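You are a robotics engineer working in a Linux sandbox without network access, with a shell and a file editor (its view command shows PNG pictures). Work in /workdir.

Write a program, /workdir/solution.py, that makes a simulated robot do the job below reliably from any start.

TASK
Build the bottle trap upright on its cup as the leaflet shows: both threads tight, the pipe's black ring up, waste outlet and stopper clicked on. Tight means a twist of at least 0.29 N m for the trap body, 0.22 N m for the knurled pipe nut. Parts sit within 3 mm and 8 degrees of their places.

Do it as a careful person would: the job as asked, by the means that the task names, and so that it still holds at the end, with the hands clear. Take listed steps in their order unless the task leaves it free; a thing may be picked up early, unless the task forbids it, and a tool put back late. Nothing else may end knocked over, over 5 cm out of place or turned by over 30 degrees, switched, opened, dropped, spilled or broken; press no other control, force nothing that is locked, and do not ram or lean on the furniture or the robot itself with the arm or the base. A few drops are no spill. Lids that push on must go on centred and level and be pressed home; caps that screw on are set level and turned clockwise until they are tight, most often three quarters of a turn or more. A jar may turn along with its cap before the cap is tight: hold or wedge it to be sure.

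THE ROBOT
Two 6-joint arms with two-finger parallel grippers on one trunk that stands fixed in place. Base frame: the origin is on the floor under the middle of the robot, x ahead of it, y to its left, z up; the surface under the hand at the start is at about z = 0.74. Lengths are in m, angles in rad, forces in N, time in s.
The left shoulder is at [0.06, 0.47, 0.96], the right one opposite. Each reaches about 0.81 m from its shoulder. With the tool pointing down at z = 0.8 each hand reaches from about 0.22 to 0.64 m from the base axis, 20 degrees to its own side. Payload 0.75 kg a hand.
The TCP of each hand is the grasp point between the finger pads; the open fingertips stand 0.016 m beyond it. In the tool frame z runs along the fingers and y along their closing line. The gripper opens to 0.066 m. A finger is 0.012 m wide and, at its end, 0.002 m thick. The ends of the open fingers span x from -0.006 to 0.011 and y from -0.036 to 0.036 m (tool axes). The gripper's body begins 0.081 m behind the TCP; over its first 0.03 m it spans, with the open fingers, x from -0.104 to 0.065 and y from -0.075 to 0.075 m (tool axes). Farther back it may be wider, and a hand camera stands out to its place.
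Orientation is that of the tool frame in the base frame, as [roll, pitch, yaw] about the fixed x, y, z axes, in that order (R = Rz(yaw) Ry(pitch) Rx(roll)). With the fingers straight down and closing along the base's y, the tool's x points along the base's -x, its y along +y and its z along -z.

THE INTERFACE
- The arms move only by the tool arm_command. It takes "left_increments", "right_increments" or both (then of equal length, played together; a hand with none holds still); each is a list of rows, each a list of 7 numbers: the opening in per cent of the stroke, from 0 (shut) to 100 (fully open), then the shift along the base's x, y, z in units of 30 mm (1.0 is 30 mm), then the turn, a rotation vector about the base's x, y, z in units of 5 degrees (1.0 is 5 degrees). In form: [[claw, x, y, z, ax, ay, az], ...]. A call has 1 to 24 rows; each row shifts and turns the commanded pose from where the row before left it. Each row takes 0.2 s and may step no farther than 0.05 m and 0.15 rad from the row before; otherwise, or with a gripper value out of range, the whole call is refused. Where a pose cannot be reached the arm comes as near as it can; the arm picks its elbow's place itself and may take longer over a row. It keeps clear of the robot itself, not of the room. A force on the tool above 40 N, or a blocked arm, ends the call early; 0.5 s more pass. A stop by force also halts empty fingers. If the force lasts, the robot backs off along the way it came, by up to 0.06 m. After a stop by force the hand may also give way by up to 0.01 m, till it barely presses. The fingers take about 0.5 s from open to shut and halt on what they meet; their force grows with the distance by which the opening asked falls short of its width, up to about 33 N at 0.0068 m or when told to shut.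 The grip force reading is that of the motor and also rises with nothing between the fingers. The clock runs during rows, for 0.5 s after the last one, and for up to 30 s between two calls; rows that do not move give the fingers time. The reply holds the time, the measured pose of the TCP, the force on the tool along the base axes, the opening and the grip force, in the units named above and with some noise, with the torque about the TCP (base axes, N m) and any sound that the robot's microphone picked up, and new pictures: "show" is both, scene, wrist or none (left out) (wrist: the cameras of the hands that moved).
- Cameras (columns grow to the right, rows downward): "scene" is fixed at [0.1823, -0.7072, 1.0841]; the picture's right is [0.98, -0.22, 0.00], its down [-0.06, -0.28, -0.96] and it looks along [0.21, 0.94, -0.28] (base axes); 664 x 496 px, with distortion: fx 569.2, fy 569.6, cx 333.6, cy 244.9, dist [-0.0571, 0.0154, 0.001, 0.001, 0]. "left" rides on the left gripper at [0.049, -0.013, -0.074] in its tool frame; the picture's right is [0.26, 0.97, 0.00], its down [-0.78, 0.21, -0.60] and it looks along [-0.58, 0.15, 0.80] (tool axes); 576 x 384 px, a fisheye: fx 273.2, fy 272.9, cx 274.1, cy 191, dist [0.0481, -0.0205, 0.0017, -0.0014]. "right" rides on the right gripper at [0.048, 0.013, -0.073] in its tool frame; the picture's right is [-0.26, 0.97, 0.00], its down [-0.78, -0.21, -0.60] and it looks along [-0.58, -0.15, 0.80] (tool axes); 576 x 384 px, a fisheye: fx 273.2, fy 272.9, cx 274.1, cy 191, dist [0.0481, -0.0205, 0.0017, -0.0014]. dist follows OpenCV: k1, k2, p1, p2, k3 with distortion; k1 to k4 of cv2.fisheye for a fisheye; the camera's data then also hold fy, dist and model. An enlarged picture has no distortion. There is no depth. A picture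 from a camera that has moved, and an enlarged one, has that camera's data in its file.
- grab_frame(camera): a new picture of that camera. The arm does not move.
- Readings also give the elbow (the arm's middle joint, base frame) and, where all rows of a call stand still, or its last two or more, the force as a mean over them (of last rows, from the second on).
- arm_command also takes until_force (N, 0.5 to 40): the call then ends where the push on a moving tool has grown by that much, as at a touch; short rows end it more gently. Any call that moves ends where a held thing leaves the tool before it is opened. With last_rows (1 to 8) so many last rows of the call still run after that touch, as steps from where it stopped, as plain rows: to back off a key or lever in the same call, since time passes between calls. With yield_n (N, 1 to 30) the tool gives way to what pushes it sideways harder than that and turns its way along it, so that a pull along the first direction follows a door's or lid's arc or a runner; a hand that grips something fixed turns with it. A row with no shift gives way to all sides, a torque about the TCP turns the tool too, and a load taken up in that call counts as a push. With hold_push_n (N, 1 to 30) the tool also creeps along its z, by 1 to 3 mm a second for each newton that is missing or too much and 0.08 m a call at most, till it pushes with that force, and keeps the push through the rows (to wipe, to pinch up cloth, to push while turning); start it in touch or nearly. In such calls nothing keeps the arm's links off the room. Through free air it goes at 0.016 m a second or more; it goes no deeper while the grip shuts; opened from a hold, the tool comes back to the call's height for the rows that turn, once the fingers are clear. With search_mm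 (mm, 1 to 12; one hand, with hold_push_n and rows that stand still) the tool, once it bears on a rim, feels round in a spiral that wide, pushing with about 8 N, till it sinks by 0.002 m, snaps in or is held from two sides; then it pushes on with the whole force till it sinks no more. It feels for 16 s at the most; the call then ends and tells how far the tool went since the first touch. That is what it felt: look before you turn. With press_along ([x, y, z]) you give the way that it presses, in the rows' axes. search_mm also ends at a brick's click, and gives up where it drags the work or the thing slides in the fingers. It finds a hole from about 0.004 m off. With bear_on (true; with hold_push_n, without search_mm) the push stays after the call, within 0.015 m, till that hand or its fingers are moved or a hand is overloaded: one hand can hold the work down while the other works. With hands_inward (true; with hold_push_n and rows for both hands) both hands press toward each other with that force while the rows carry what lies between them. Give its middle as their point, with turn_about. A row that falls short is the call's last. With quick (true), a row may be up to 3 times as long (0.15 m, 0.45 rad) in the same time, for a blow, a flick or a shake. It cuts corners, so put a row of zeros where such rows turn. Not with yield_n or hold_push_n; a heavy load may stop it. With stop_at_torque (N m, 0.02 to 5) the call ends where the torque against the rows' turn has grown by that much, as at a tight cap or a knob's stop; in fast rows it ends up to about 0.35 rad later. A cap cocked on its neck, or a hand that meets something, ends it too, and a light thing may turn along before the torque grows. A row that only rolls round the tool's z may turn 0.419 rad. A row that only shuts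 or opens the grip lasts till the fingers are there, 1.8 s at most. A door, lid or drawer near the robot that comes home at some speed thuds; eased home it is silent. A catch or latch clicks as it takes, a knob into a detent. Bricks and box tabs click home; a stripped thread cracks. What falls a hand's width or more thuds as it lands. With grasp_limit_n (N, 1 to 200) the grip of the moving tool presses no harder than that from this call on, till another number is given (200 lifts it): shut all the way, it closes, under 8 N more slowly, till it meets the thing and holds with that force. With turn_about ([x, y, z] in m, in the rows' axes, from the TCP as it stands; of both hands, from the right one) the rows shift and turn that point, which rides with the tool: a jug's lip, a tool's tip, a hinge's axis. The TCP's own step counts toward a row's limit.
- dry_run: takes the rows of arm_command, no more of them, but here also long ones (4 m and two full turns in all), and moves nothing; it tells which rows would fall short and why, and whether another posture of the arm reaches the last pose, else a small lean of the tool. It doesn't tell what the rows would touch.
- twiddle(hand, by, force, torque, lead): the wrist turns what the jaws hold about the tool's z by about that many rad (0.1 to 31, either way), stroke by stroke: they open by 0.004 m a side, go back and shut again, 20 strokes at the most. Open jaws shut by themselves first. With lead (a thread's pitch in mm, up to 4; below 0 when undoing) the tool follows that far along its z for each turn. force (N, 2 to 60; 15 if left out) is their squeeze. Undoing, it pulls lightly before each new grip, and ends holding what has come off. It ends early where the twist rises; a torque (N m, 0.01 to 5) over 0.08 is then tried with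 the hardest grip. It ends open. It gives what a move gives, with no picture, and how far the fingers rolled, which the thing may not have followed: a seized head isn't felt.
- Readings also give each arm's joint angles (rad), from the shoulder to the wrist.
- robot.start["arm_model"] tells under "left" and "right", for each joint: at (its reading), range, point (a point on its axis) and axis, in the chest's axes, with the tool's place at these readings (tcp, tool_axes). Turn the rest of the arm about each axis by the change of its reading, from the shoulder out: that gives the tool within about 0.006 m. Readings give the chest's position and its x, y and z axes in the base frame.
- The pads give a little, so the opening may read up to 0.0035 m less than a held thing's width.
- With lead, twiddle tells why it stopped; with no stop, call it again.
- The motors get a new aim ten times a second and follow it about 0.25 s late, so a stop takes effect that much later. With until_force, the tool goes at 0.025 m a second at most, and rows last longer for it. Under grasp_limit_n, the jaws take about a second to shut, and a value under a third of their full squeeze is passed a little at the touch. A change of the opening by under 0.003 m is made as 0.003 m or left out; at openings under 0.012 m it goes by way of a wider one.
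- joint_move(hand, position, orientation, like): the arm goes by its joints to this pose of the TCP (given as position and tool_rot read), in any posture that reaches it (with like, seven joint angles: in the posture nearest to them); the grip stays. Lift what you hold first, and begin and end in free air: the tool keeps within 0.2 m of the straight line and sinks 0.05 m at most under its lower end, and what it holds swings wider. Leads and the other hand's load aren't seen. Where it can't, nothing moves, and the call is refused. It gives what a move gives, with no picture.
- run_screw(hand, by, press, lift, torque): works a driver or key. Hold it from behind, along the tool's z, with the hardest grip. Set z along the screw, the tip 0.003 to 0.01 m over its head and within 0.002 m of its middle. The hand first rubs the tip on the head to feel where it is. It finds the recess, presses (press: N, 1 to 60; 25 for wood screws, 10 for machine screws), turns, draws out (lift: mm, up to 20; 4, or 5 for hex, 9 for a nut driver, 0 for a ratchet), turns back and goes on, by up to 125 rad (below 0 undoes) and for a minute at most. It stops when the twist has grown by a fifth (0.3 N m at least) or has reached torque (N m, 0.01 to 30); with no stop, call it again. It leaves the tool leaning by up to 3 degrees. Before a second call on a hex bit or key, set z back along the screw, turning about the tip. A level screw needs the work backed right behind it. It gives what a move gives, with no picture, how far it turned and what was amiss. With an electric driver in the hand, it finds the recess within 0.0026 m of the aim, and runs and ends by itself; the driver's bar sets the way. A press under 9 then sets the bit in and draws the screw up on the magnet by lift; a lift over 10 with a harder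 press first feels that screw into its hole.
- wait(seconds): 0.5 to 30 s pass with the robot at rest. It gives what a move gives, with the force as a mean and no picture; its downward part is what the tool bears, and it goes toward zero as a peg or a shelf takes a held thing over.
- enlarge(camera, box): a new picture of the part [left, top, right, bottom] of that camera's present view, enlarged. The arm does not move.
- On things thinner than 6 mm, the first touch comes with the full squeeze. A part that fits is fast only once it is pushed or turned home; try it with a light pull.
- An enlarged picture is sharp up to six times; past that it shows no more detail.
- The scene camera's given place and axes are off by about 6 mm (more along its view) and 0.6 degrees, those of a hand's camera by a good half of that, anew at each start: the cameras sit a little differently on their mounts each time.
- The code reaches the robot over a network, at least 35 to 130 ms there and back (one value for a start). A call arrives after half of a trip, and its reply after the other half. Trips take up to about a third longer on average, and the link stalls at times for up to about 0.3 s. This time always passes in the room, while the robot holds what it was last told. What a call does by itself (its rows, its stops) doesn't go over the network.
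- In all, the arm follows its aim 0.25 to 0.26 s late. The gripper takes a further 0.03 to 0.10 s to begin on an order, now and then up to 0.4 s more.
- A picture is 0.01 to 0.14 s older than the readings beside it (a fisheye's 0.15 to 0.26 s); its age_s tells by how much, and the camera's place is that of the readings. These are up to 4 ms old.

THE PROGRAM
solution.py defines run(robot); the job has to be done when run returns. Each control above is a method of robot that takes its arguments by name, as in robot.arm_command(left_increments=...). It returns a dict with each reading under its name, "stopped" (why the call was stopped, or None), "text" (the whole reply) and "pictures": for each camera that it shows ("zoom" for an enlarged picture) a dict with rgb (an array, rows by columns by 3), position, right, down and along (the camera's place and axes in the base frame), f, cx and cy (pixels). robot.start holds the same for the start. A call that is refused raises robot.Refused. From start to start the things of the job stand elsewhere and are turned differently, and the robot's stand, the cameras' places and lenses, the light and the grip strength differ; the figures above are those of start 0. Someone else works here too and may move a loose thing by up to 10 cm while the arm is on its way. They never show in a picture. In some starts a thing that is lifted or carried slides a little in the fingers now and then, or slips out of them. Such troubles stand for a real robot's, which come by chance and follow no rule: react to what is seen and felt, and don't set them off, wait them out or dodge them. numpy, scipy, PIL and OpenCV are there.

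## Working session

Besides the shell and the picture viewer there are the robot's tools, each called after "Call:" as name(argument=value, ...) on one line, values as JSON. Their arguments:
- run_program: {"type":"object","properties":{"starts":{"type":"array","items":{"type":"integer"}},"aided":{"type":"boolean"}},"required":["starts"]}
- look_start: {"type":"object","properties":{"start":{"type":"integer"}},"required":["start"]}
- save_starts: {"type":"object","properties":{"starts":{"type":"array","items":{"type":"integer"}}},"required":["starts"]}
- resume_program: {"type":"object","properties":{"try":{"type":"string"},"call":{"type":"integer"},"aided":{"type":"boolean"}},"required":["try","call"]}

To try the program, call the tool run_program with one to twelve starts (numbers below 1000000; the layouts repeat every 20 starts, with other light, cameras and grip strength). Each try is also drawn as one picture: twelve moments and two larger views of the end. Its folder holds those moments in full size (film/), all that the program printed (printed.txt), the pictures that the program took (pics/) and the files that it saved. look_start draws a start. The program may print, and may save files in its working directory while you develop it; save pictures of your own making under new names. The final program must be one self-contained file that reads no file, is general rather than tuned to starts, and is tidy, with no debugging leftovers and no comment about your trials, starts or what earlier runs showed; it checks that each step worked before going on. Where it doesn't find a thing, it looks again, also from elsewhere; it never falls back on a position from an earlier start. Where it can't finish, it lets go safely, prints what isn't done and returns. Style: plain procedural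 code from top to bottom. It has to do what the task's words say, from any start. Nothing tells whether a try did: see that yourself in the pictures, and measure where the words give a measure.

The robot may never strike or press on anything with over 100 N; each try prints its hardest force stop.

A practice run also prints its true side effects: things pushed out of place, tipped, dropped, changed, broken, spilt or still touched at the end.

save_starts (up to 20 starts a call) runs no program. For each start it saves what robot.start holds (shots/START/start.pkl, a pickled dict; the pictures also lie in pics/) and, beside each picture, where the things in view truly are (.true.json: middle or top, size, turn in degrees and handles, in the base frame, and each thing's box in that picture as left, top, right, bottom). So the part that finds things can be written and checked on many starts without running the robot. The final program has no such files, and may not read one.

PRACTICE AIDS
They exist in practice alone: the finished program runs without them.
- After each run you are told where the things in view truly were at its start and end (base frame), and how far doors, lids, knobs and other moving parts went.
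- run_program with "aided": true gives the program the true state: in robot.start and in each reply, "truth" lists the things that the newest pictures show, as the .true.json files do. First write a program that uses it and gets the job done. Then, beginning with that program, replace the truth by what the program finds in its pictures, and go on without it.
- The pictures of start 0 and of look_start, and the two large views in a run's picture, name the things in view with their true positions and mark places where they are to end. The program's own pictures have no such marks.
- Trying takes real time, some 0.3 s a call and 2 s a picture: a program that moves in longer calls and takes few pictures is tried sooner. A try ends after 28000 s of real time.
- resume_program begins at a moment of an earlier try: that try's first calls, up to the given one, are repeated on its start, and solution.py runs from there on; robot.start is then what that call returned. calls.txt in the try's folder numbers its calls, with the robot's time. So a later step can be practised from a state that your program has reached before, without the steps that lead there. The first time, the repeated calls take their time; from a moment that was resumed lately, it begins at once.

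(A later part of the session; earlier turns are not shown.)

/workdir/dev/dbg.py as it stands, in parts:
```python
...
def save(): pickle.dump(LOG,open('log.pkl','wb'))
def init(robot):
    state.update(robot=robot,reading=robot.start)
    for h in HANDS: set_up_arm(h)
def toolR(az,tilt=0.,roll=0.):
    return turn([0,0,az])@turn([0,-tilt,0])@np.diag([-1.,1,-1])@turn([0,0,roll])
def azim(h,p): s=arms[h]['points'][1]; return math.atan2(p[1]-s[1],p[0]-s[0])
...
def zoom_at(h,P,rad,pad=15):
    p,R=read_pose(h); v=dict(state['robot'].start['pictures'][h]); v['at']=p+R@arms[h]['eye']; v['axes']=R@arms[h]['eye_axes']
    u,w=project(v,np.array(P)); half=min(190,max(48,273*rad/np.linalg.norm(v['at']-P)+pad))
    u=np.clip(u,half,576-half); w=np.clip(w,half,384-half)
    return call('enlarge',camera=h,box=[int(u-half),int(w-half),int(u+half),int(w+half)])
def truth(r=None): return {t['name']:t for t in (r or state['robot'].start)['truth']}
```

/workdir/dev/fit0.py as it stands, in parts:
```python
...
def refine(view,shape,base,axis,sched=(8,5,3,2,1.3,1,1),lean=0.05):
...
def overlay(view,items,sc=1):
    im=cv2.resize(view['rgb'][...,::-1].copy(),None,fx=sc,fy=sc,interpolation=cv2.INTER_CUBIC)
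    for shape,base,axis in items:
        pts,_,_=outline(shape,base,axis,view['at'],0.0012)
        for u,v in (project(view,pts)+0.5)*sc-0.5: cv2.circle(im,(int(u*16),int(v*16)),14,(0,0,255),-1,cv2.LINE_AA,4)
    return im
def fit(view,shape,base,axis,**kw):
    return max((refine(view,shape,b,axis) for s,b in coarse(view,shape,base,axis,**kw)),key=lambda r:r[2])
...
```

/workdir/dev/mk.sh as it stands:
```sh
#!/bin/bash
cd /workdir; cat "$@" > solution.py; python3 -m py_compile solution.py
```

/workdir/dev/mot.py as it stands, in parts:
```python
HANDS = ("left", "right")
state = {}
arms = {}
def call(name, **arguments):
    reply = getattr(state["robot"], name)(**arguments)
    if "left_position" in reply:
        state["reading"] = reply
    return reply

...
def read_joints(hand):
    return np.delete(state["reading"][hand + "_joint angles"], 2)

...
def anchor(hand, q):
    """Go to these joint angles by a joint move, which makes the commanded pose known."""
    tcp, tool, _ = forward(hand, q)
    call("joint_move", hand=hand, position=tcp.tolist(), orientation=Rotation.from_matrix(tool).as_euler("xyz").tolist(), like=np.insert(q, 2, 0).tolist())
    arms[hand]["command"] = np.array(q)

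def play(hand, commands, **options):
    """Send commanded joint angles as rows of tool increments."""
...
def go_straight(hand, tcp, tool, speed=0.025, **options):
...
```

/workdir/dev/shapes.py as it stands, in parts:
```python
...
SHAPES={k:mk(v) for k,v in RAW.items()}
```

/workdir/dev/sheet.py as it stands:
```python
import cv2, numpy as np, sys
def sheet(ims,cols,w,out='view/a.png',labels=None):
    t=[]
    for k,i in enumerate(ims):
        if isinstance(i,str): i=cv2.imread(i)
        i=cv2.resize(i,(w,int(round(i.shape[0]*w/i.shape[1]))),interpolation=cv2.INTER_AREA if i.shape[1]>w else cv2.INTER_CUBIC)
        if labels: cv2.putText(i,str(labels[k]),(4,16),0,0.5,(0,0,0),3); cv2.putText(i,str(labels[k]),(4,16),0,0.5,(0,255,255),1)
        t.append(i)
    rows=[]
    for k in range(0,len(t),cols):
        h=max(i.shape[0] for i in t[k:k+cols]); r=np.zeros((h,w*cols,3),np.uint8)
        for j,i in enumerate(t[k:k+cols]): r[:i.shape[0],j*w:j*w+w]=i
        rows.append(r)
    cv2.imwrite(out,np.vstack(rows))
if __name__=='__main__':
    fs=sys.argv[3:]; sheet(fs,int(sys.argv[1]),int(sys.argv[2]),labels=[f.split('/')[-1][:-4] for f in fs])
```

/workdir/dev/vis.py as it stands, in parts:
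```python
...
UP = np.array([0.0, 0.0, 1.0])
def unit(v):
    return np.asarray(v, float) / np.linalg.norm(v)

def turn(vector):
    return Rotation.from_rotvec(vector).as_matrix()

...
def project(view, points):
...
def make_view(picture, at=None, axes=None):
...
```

View /workdir/start0/pics/000_scene.png

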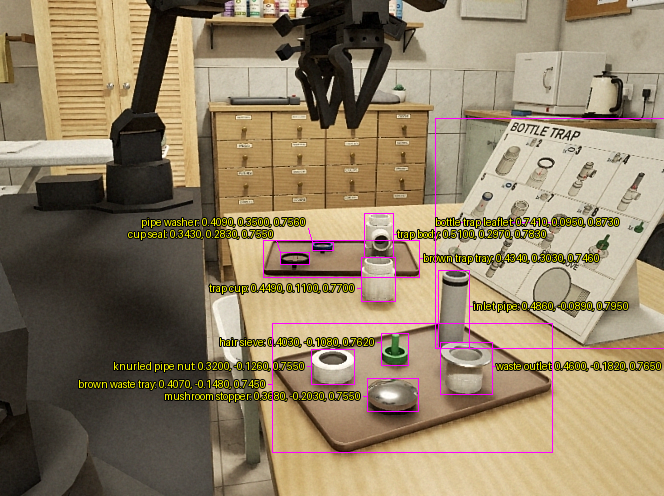

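```bash
cd /workdir; ls runs/002_start0/pics runs/004_start0/pics runs/005_start3/pics | head -120; cat shots/0/pics/000_scene.true.json | head -c 3000
```

```text
runs/002_start0/pics:
000_left.json
000_left.png
000_right.json
000_right.png
000_scene.json
000_scene.png
001_zoom.json
001_zoom.png
002_zoom.json
002_zoom.png
003_zoom.json
003_zoom.png
004_zoom.json
004_zoom.png
005_zoom.json
005_zoom.png
006_zoom.json
006_zoom.png
007_zoom.json
007_zoom.png
008_zoom.json
008_zoom.png

runs/004_start0/pics:
000_left.json
000_left.png
000_right.json
000_right.png
000_scene.json
000_scene.png
005_left.json
005_left.png
006_zoom.json
006_zoom.png
008_left.json
008_left.png
009_zoom.json
009_zoom.png
013_left.json
013_left.png
014_zoom.json
014_zoom.png
016_left.json
016_left.png
018_zoom.json
018_zoom.png
021_left.json
021_left.png
022_zoom.json
022_zoom.png
025_left.json
025_left.png
026_zoom.json
026_zoom.png
029_left.json
029_left.png
031_zoom.json
031_zoom.png
033_left.json
033_left.png
034_zoom.json
034_zoom.png
040_right.json
040_right.png
041_zoom.json
041_zoom.png
044_right.json
044_right.png
045_zoom.json
045_zoom.png
049_right.json
049_right.png
050_zoom.json
050_zoom.png
052_right.json
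052_right.png
053_zoom.json
053_zoom.png
057_right.json
057_right.png
058_zoom.json
058_zoom.png
060_right.json
060_right.png
062_zoom.json
062_zoom.png
065_right.json
065_right.png
066_zoom.json
066_zoom.png
069_right.json
069_right.png
070_zoom.json
070_zoom.png
073_right.json
073_right.png
075_zoom.json
075_zoom.png
077_right.json
077_right.png
078_zoom.json
078_zoom.png

runs/005_start3/pics:
000_left.json
000_left.png
000_right.json
000_right.png
000_scene.json
000_scene.png
006_zoom.json
006_zoom.png
007_left.json
007_left.png
009_zoom.json
009_zoom.png
010_left.json
010_left.png
013_zoom.json
{"time_s": 0.0, "things": [{"name": "trap cup", "centre": [0.449, 0.11, 0.77], "size": [0.053, 0.053, 0.06], "yaw": -66.0, "tilt": 0, "foot_top_z": [0.74, 0.8], "box": [361, 257, 395, 301]}, {"name": "cup seal", "centre": [0.343, 0.283, 0.755], "size": [0.053, 0.053, 0.005], "yaw": -103.0, "tilt": 0, "foot_top_z": [0.753, 0.758], "box": [280, 252, 309, 264]}, {"name": "inlet pipe", "centre": [0.486, -0.089, 0.795], "size": [0.031, 0.031, 0.1], "yaw": -78.0, "tilt": 0, "foot_top_z": [0.745, 0.845], "box": [438, 270, 469, 348]}, {"name": "pipe washer", "centre": [0.409, 0.35, 0.756], "size": [0.039, 0.039, 0.006], "yaw": -103.0, "tilt": 0, "foot_top_z": [0.753, 0.759], "box": [312, 242, 333, 250]}, {"name": "hair sieve", "centre": [0.403, -0.108, 0.762], "size": [0.031, 0.031, 0.034], "yaw": -78.0, "tilt": 0, "foot_top_z": [0.745, 0.779], "box": [381, 333, 408, 365]}, {"name": "trap body", "centre": [0.51, 0.297, 0.783], "size": [0.083, 0.054, 0.076], "yaw": -103.0, "tilt": 0, "foot_top_z": [0.745, 0.821], "box": [364, 213, 393, 257]}, {"name": "knurled pipe nut", "centre": [0.32, -0.126, 0.755], "size": [0.049, 0.049, 0.02], "yaw": -78.0, "tilt": 0, "foot_top_z": [0.745, 0.765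], "box": [311, 349, 354, 384]}, {"name": "waste outlet", "centre": [0.46, -0.182, 0.765], "size": [0.056, 0.056, 0.04], "yaw": -78.0, "tilt": 0, "foot_top_z": [0.745, 0.785], "box": [440, 342, 492, 394]}, {"name": "mushroom stopper", "centre": [0.368, -0.203, 0.755], "size": [0.054, 0.054, 0.019], "yaw": -78.0, "tilt": 0, "foot_top_z": [0.745, 0.764], "box": [367, 378, 418, 411]}, {"name": "brown waste tray", "centre": [0.407, -0.148, 0.745], "size": [0.19, 0.28, 0.011], "yaw": -78.0, "tilt": 0, "foot_top_z": [0.74, 0.751], "box": [272, 323, 552, 452]}, {"name": "brown trap tray", "centre": [0.434, 0.303, 0.746], "size": [0.19, 0.28, 0.013], "yaw": -103.0, "tilt": 0, "foot_top_z": [0.74, 0.753], "box": [263, 240, 419, 277]}, {"name": "bottle trap leaflet", "centre": [0.741, 0.095, 0.873], "size": [0.42, 0.193, 0.265], "yaw": -85.0, "tilt": 0, "foot_top_z": [0.74, 1.005], "box": [435, 118, 673, 348]}]}
```

```bash
cd /workdir; python3 dev/sheet.py 3 660 runs/002_start0/pics/00[1-6]_zoom.png; cp view/a.png view/b.png; python3 dev/sheet.py 5 400 runs/004_start0/pics/*_zoom.png
```

```text
(no output)
```

View /workdir/view/b.png

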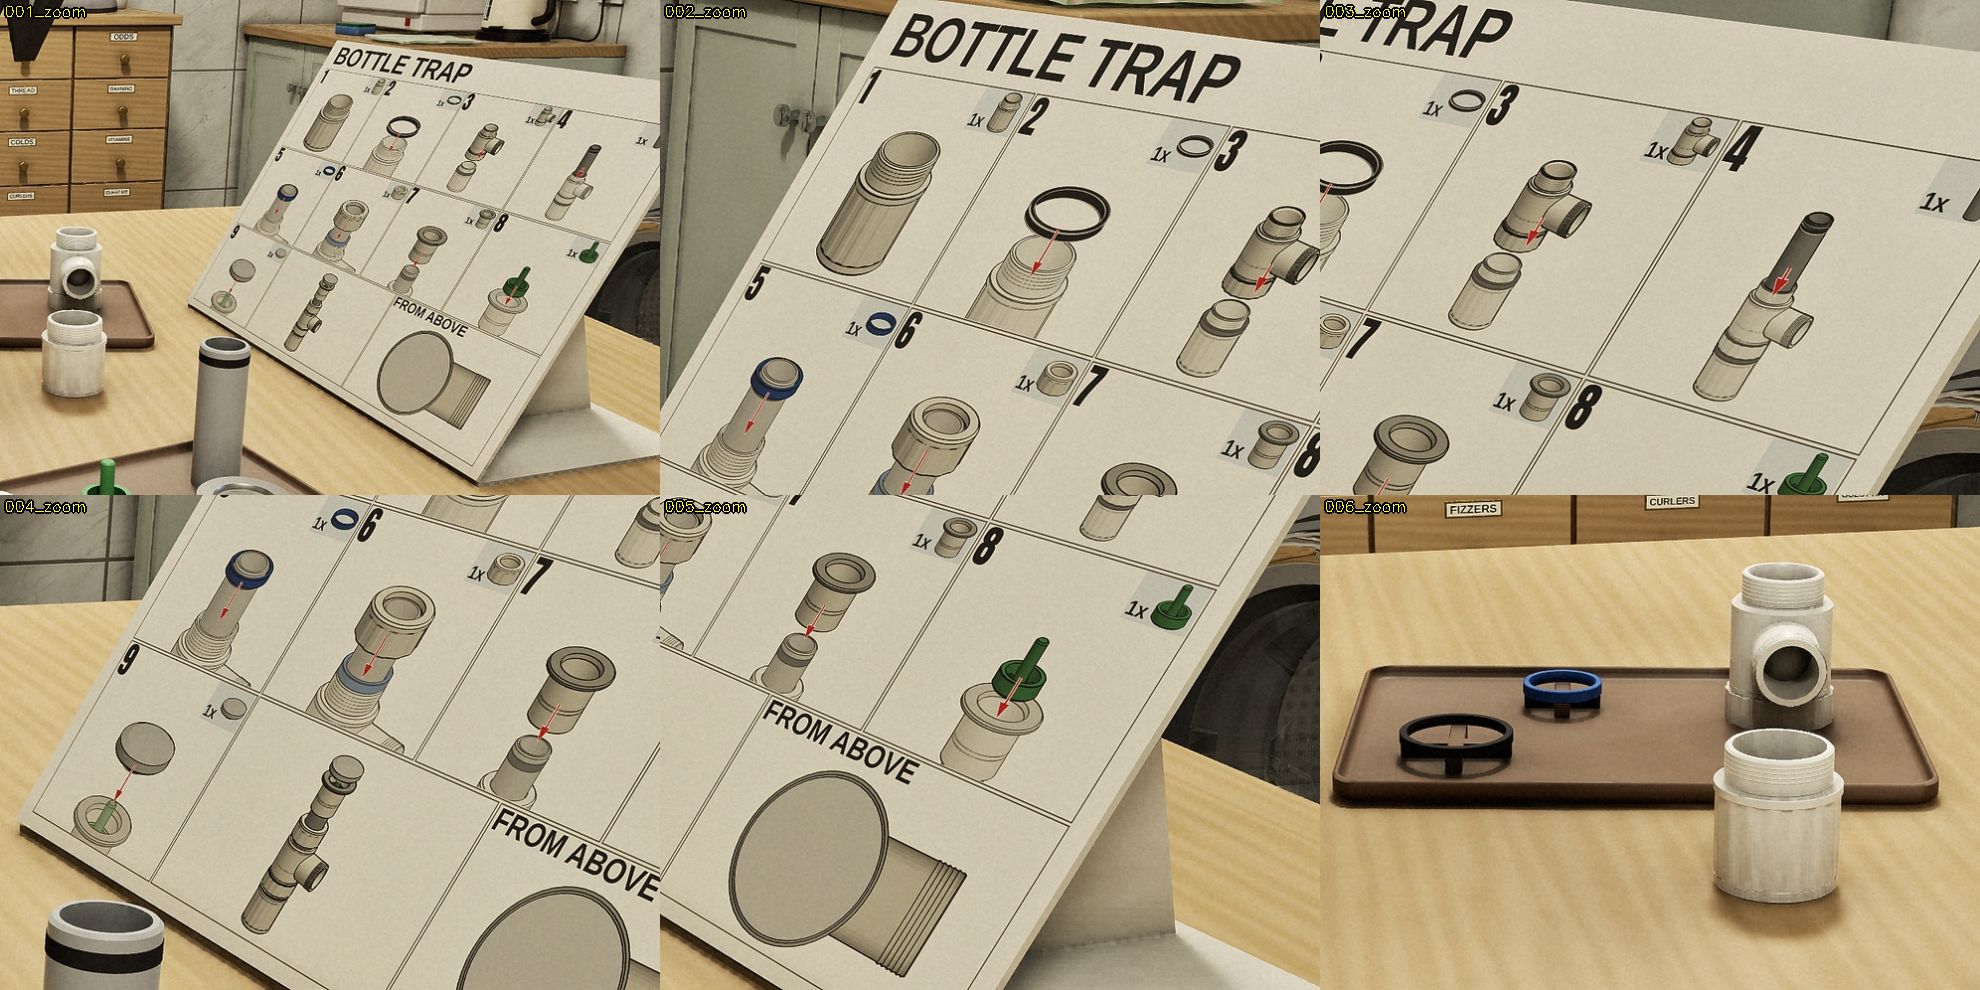

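View /workdir/view/a.png

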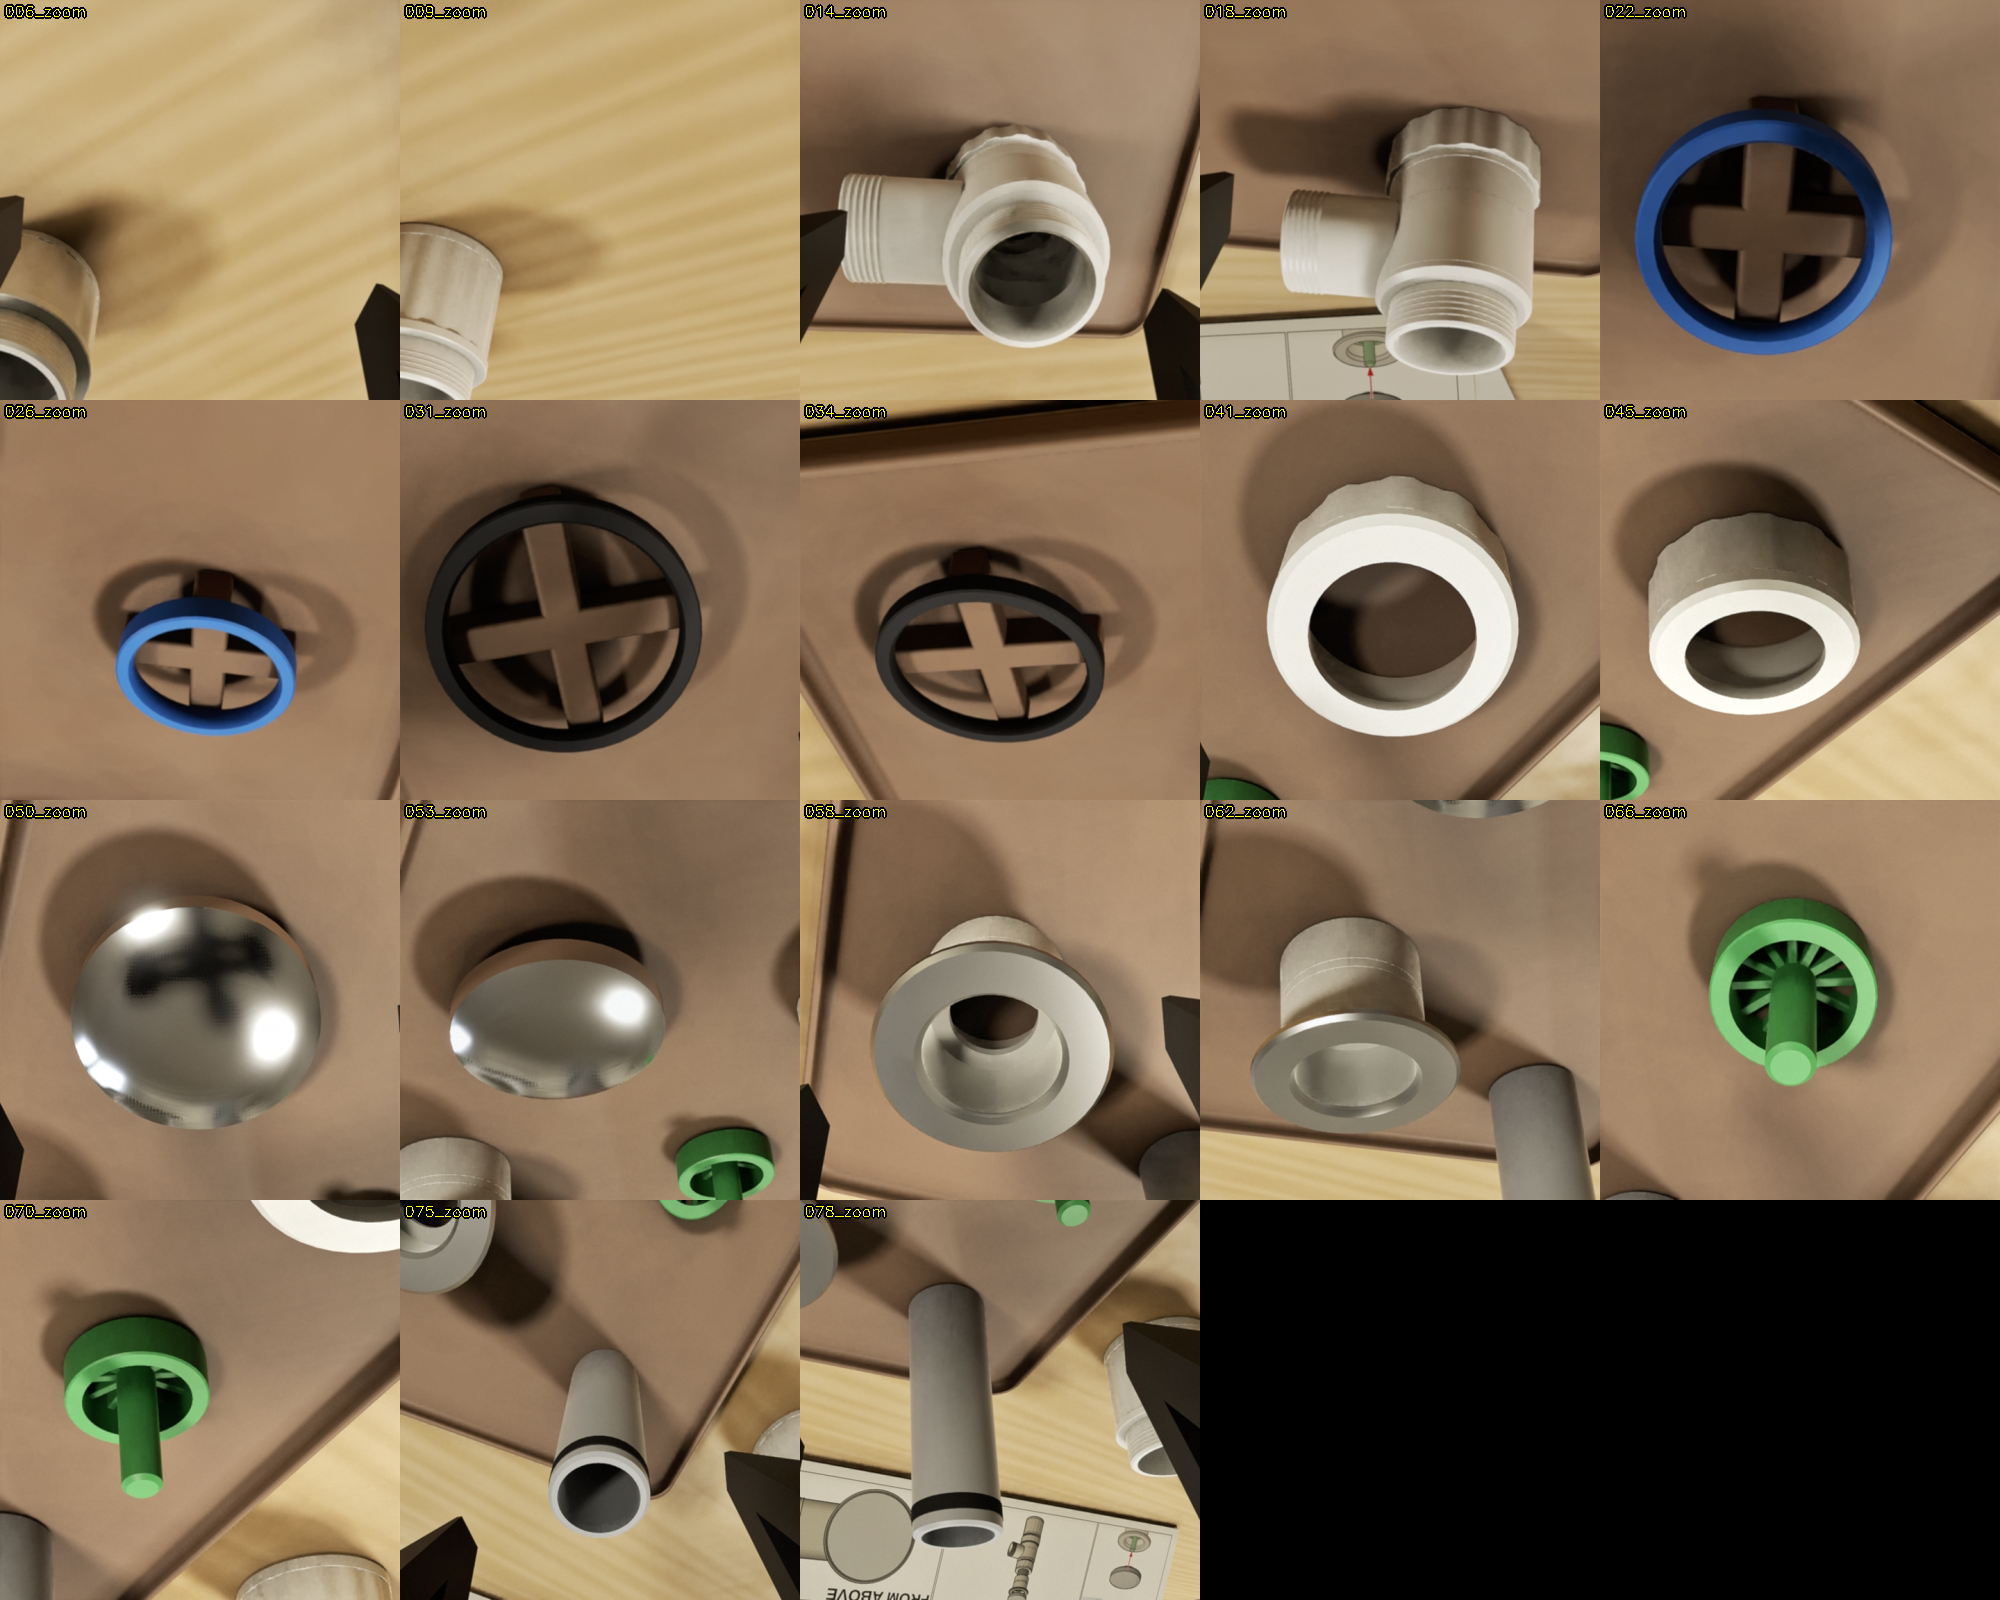

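```bash
cd /workdir; cat > dev/e4.py <<'EOF'
def scene_zoom(P,rad):
    v=make_view(state['robot'].start['pictures']['scene']); u,w=project(v,np.array(P)); hh=min(240,v['f']*rad/np.linalg.norm(v['at']-P)); hw=hh*4/3
    u=np.clip(u,hw,664-hw); w=np.clip(w,hh,496-hh)
    return call('enlarge',camera='scene',box=[int(u-hw),int(w-hh),int(u+hw),int(w+hh)])
def run(robot):
    init(robot); T=truth()
    for h in HANDS: anchor(h,read_joints(h))
    h='right'; p=np.array([0.34,-0.28,0.90])
    az=azim(h,p); view=unit(p-robot.start['pictures']['scene']['position']); va=math.atan2(view[1],view[0])
    for k,a in enumerate((va-math.pi/2,va,va-math.pi)):
        R=toolR(a); go_straight(h,p,R,speed=0.035); state['tag']='shape'
        scene_zoom(p+[0,0,0.085],0.13); scene_zoom(p+[0,0,0.015],0.045)
    for h,name in (('right','knurled pipe nut'),('left','trap cup')):
        c=np.array(T[name]['centre']); p=c+[0,0,0.10]
        go_straight(h,p+[0,0,0.05],toolR(azim(h,c)),speed=0.035)
        c=np.array(truth(call('grab_frame',camera=h))[name]['centre']); p=np.r_[c[:2],T[name]['foot_top_z'][1]+0.04]
        if h=='right': p[2]+=0.015
        for roll in (0,-2.4,-1.2,0,1.2,2.4,0):
            go_straight(h,p,toolR(azim(h,c),0,roll),speed=0.035); state['tag']='roll '+name
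            zoom_at(h,c,0.04)
        go_straight(h,p+[0,0,0.1],toolR(azim(h,c)),speed=0.035)
        for g in (0.066,0.045,0.025,0.0):
            arms[h]['opening']=g; state['tag']='fingers'
            play(h,[arms[h]['command']]*5)
            call('enlarge',camera=h,box=[84,2,464,382]); call('enlarge',camera=h,box=[150,70,410,330])
        arms[h]['opening']=0.066
        if h=='right':
            pk=np.array([0.3,-0.35,1.0]); go_straight('right',pk,toolR(azim('right',pk)))
    save()
EOF
dev/mk.sh dev/vis.py dev/mot.py dev/dbg.py dev/e4.py
```

```text
(no output)
```

Call:
run_program(starts=[0], aided=true)

```text
start 0: the program ran to its end; ended at 118 s after 76 calls; force stops 0; side effects: none; picture: runs/006_start0/film.png
truly, at the start (base frame, m): trap cup middle [0.449, 0.11, 0.77], turned -66.0 degrees; cup seal middle [0.343, 0.283, 0.755], turned -103.0 degrees; inlet pipe middle [0.486, -0.089, 0.795], turned -78.0 degrees; pipe washer middle [0.409, 0.35, 0.756], turned -103.0 degrees; hair sieve middle [0.403, -0.108, 0.762], turned -78.0 degrees; trap body middle [0.51, 0.297, 0.783], turned -103.0 degrees; knurled pipe nut middle [0.32, -0.126, 0.755], turned -78.0 degrees; waste outlet middle [0.46, -0.182, 0.765], turned -78.0 degrees; mushroom stopper middle [0.368, -0.203, 0.755], turned -78.0 degrees; brown waste tray middle [0.407, -0.148, 0.745], turned -78.0 degrees; brown trap tray middle [0.434, 0.303, 0.746], turned -103.0 degrees; bottle trap leaflet middle [0.741, 0.095, 0.873], turned -85.0 degrees
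truly, at the end (base frame, m): trap cup middle [0.449, 0.11, 0.77], turned -66.0 degrees; cup seal middle [0.343, 0.283, 0.755], turned -103.0 degrees; inlet pipe middle [0.486, -0.089, 0.795], turned -78.0 degrees; pipe washer middle [0.409, 0.35, 0.756], turned -103.0 degrees; hair sieve middle [0.403, -0.108, 0.762], turned -78.0 degrees; trap body middle [0.51, 0.297, 0.783], turned -103.0 degrees; knurled pipe nut middle [0.32, -0.126, 0.755], turned -78.0 degrees; waste outlet middle [0.46, -0.182, 0.765], turned -78.0 degrees; mushroom stopper middle [0.368, -0.203, 0.755], turned -78.0 degrees; brown trap tray middle [0.434, 0.303, 0.746], turned -103.0 degrees; bottle trap leaflet middle [0.741, 0.095, 0.873], turned -85.0 degrees; brown waste tray middle [0.407, -0.148, 0.745], turned -78.0 degrees
```

```bash
cd /workdir; python3 dev/sheet.py 3 664 $(ls runs/006_start0/pics/*_zoom.png | head -6)
```

```text
(no output)
```

View /workdir/view/a.png

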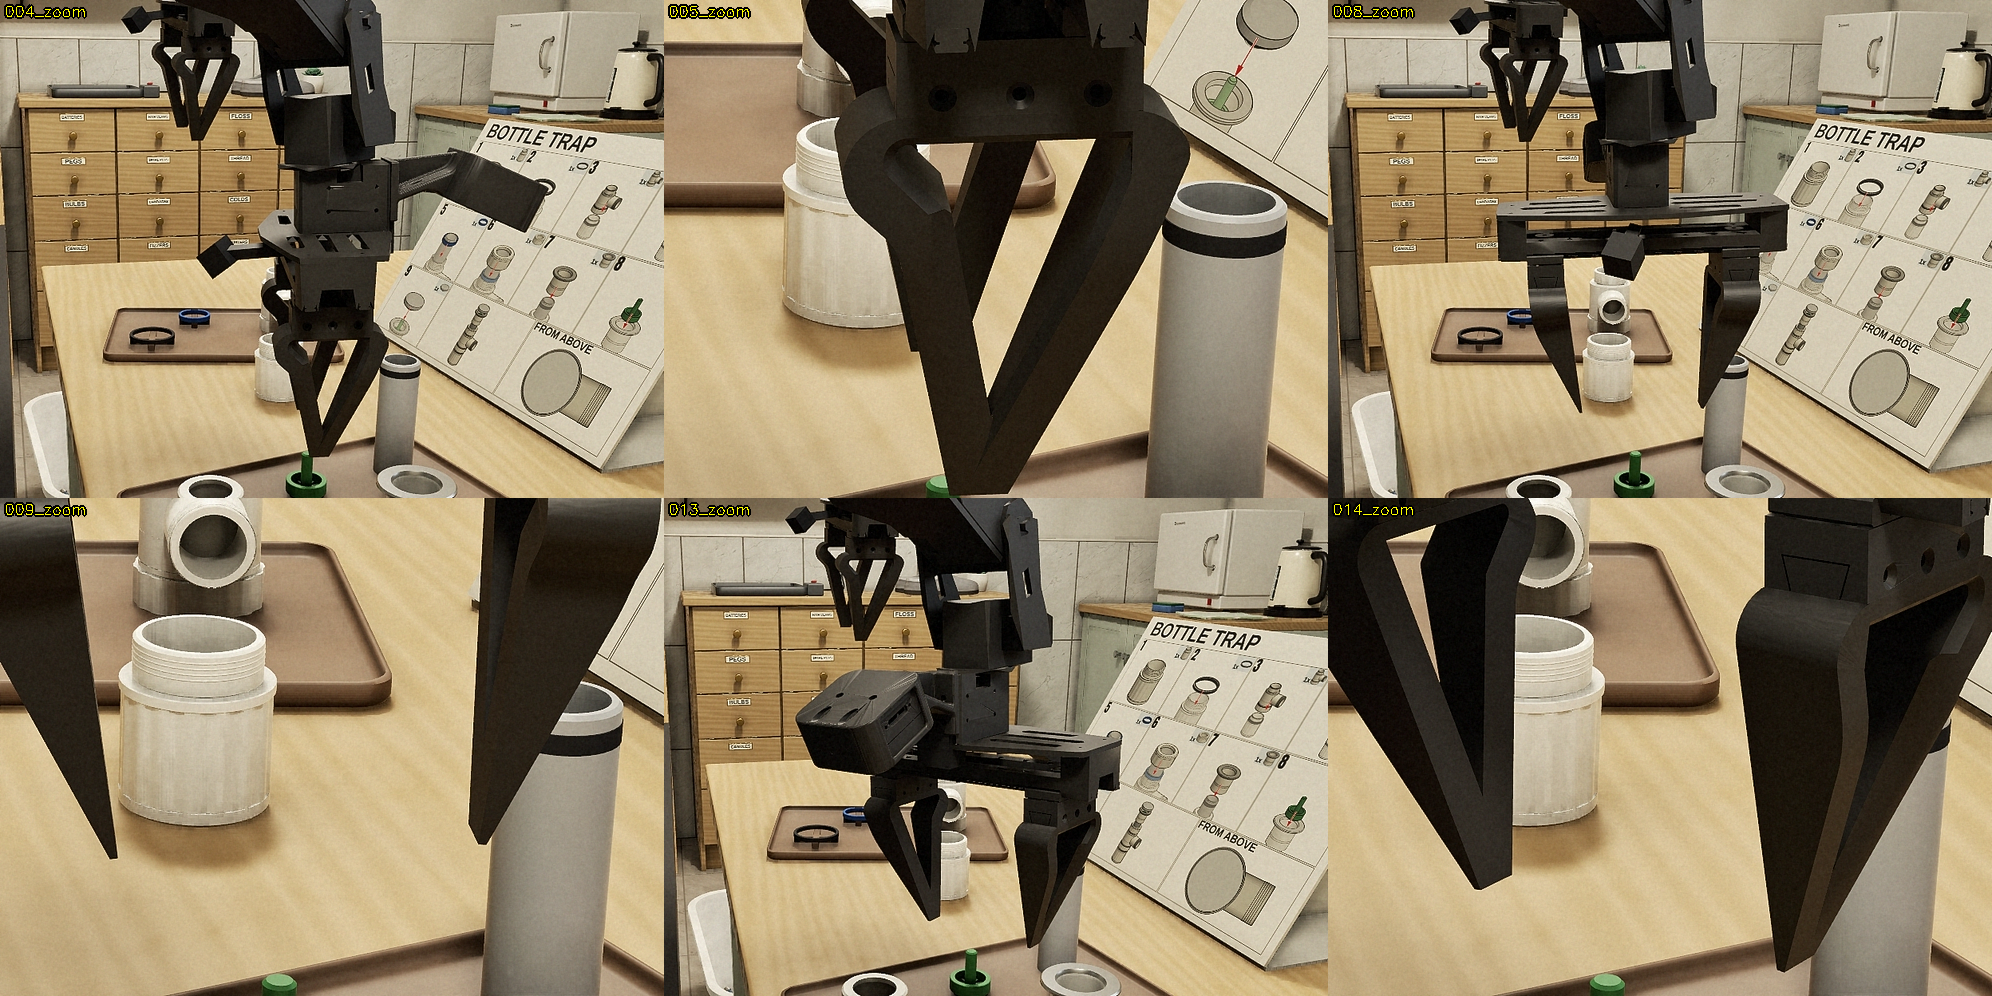

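```bash
cd /workdir; cat > dev/a5.py <<'EOF'
import sys; sys.path.insert(0,'dev')
from fit0 import *
L=pickle.load(open('runs/006_start0/log.pkl','rb'))
Z=[l for l in L if l['tag']=='shape' and l['name']=='enlarge']
ims=[]
for l,plane in ((Z[0],0),(Z[2],1)):
    v=make_view(l['r']['pictures']['zoom']); p=np.array(l['last']['right_position']); R=Rotation.from_euler('xyz',l['last']['right_tool_rot']).as_matrix()
    sc=1.5; im=cv2.resize((np.sqrt(v['rgb'][...,::-1]/255.)*255).astype(np.uint8),None,fx=sc,fy=sc,interpolation=cv2.INTER_CUBIC)
    e=R[:,plane]
    for a in range(-120,121,20):
        q=project(v,np.array([p+e*a/1e3+R[:,2]*z/1e3 for z in (20,-200)]))*sc
        cv2.line(im,tuple(q[0].astype(int)),tuple(q[1].astype(int)),(0,255,255) if a==0 else (255,255,0),1); cv2.putText(im,str(a),tuple(q[0].astype(int)),0,0.45,(0,0,255),1)
    for z in range(20,-201,-20):
        q=project(v,np.array([p+e*a/1e3+R[:,2]*z/1e3 for a in (-120,120)]))*sc
        cv2.line(im,tuple(q[0].astype(int)),tuple(q[1].astype(int)),(0,255,255) if z==0 else (255,255,0),1); cv2.putText(im,str(z),tuple(q[0].astype(int)),0,0.45,(0,0,255),1)
    ims.append(im)
sheet(ims,2,996)
EOF
python3 dev/a5.py
```

```text
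(no output)
```

View /workdir/view/a.png

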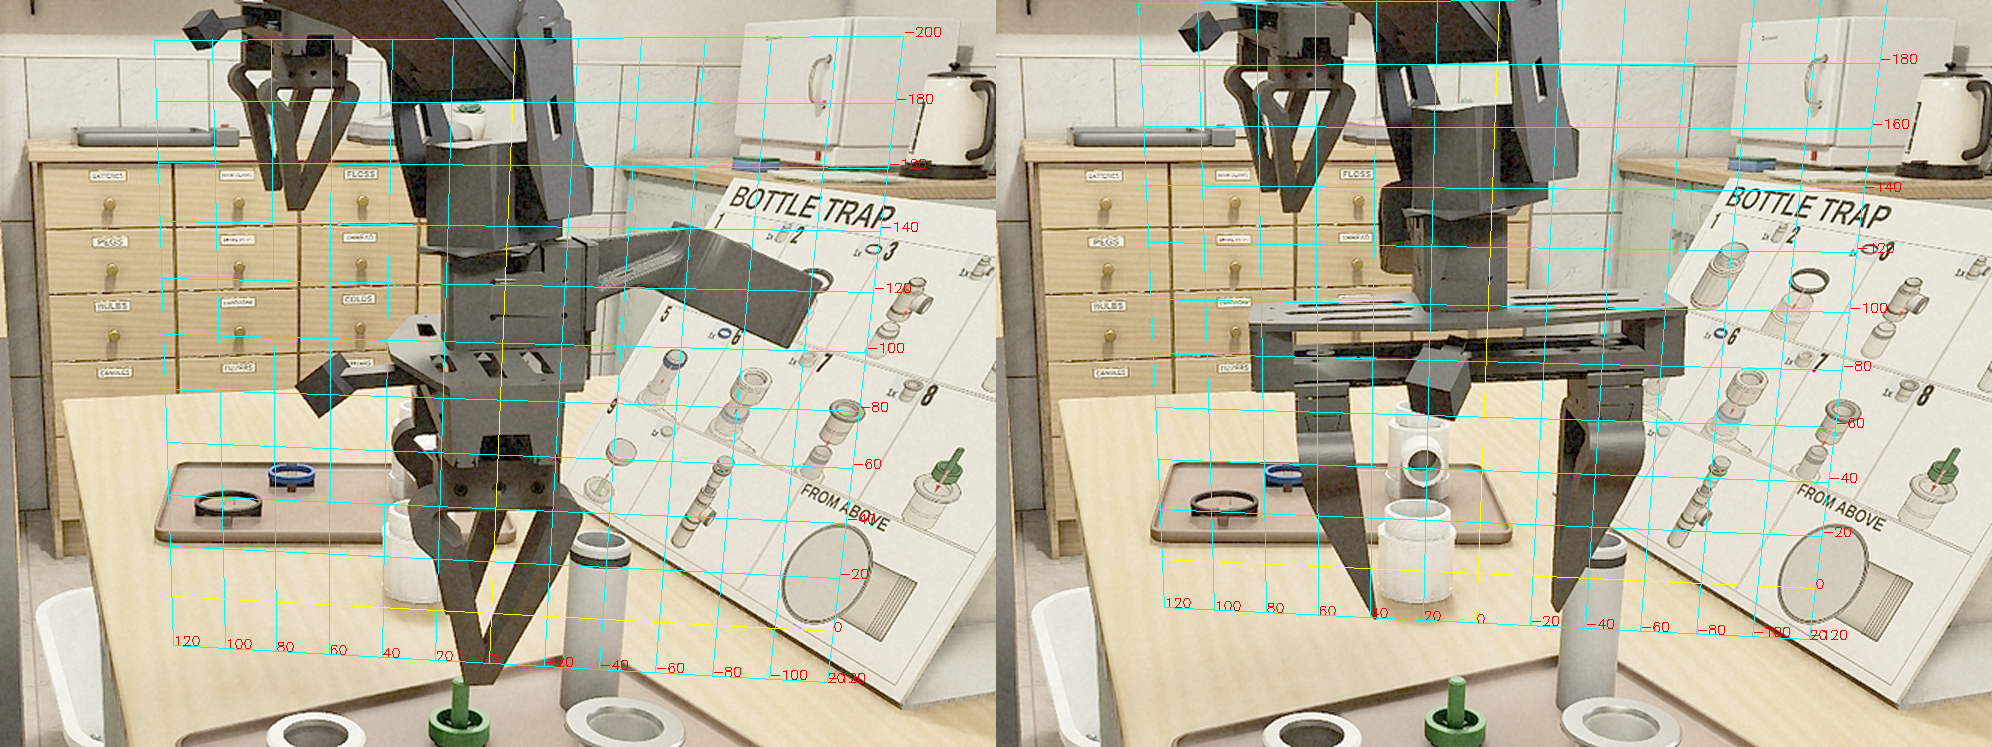

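```bash
cd /workdir; python3 dev/sheet.py 8 250 $(ls runs/006_start0/pics/*_zoom.png | tail -n +7)
```

```text
(no output)
```

View /workdir/view/a.png

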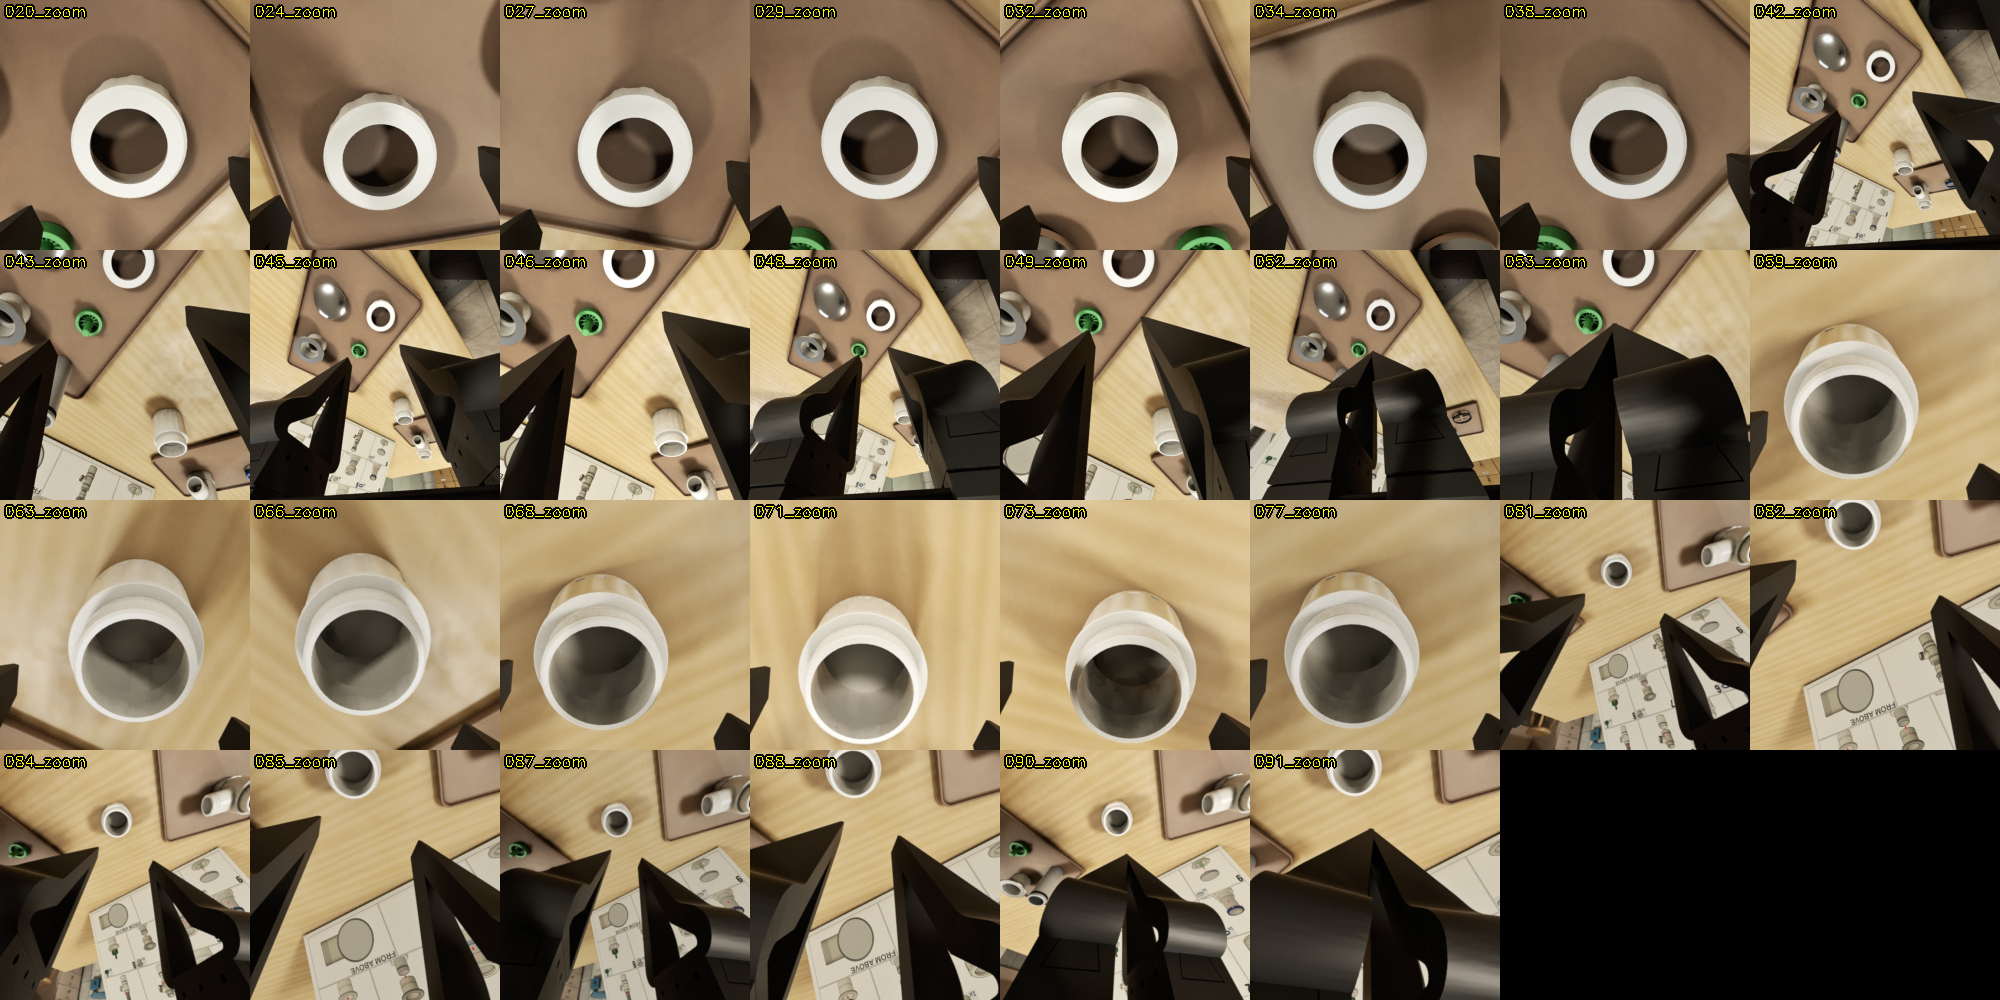

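```bash
cd /workdir; cat > dev/a6.py <<'EOF'
import sys; sys.path.insert(0,'dev')
from fit0 import *
from scipy.optimize import least_squares
L=pickle.load(open('runs/006_start0/log.pkl','rb'))
ims=[]; CAL={}
for h,tag,n,b0 in (('right','roll knurled pipe nut','nut',[0.32,-0.126,0.745]),('left','roll trap cup','cup',[0.449,0.11,0.74])):
    obs=[]
    for l in L:
        if l['tag']!=tag or l['name']!='enlarge': continue
        v=make_view(l['r']['pictures']['zoom']); b,a,q=fit(v,SHAPES[n],np.array(b0),UP)
        b,a,q=refine(v,SHAPES[n],b,a,sched=(2,1.3,1,1,1))
        ims.append(overlay(v,[(SHAPES[n],b,a)])); top=b+a*SHAPES[n]['profile'][:,1].max()
        p=np.array(l['last'][h+'_position']); R=Rotation.from_euler('xyz',l['last'][h+'_tool_rot']).as_matrix()
        obs.append((p,R,R.T@(v['at']-p),R.T@(top-v['at']),R.T@a)); print(h,(top-b0)*1e3,np.degrees(a[:2]),round(q,2),obs[-1][2]*1e3,np.array(l['last'][h+'_joint angles']))
    def res(x):
        r=[]
        for p,R,e,t,a in obs:
            W=turn([x[2],x[3],0]); r+=list((p+R@(e+[x[0],x[1],0]+W@t)-x[4:7])/3e-4)+list(((R@W@a)[:2]-x[7:9])/0.005)
        return np.r_[r,x[2:4]/0.005]
    s=least_squares(res,np.r_[0,0,0,0,b0,0,0]); print(h,'offset mm',s.x[:2]*1e3,'rot deg',np.degrees(s.x[2:4]),'axis',np.degrees(s.x[7:9])); print(s.fun[:-2].reshape(-1,5)*[.3,.3,.3,.29,.29])
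sheet(ims,5,400)
EOF
python3 dev/a6.py
```

```text
right [ 0.1   0.6  17.53] [ 2.52 -0.86] 0.66 [ 47.78  12.1  -73.24] [ 0.93  0.47  0.    1.74  0.    0.92 -0.05]
right [-6.28 -1.03 18.33] [ 1.6  -1.62] 0.67 [ 48.28  13.31 -73.58] [ 0.93  0.49  0.    1.72 -0.02  0.94 -2.39]
right [-3.91  2.37 17.57] [ 2.02 -2.23] 0.65 [ 48.29  12.38 -73.32] [ 0.92  0.47  0.    1.74  0.01  0.93 -1.21]
right [ 0.81  0.75 18.24] [ 2.56 -0.88] 0.66 [ 47.66  12.1  -73.37] [0.92 0.47 0.   1.74 0.01 0.93 0.  ]
right [ 0.85 -3.74 18.29] [ 2.58 -1.27] 0.66 [ 47.47  12.68 -73.37] [ 0.93  0.47  0.    1.74 -0.    0.93  1.2 ]
right [-3.47 -5.84 17.46] [ 2.35 -1.06] 0.67 [ 47.7   13.02 -73.15] [ 0.93  0.47  0.    1.74 -0.    0.93  2.42]
right [ 0.83  1.01 18.15] [ 2.49 -0.8 ] 0.66 [ 47.58  12.16 -73.26] [ 0.92  0.48  0.    1.73  0.02  0.94 -0.03]
right offset mm [4.34 0.72] rot deg [-0.18 -0.2 ] axis [ 2.31 -1.33]
[[-0.42 -0.32 -0.45  0.24  0.21]
 [ 0.34  0.2   0.44 -0.55 -0.08]
 [-0.26  0.11 -0.39 -0.03 -0.99]
 [ 0.15  0.01  0.29  0.27  0.18]
 [ 0.02  0.04  0.34  0.02 -0.05]
 [-0.06 -0.24 -0.47 -0.16  0.46]
 [ 0.22  0.2   0.24  0.2   0.27]]
left [-1.09 -8.67 62.56] [0.01 4.25] 0.65 [ 47.41 -13.99 -73.8 ] [ 0.75  0.76  0.    1.15 -0.01  1.24  0.  ]
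left [-4.21 -2.92 63.07] [1.23 2.35] 0.62 [ 50.29 -12.88 -73.95] [0.75 0.74 0.   1.17 0.   1.23 2.4 ]
left [-0.54 -5.34 63.15] [0.16 2.76] 0.61 [ 49.02 -14.47 -73.87] [0.75 0.75 0.   1.14 0.   1.25 1.2 ]
left [-0.88 -8.66 63.37] [-0.04  4.23] 0.65 [ 47.35 -14.01 -74.06] [0.75 0.75 0.   1.17 0.   1.23 0.  ]
left [ -4.66 -10.01  63.44] [1.45 4.72] 0.64 [ 46.97 -12.   -73.99] [ 0.75  0.74  0.    1.16 -0.    1.23 -1.2 ]
left [-6.9  -6.31 62.72] [2.34 3.49] 0.67 [ 49.11 -11.46 -73.71] [ 0.74  0.75  0.    1.17  0.    1.23 -2.4 ]
left [-1.19 -8.87 63.41] [-0.01  4.25] 0.66 [ 47.18 -14.   -73.95] [ 0.75  0.74  0.    1.17 -0.01  1.24 -0.  ]
left offset mm [1.33 0.14] rot deg [0.11 1.08] axis [1.01 3.51]
[[ 0.01  0.12 -0.51 -0.15  0.09]
 [-0.24  0.19  0.04  0.02 -0.1 ]
 [-0.03 -0.41  0.18  0.07 -0.19]
 [ 0.18  0.1   0.26 -0.19  0.08]
 [ 0.18 -0.23  0.22  0.14  0.17]
 [ 0.06  0.28 -0.48  0.25 -0.13]
 [-0.15 -0.04  0.29 -0.16  0.08]]
```

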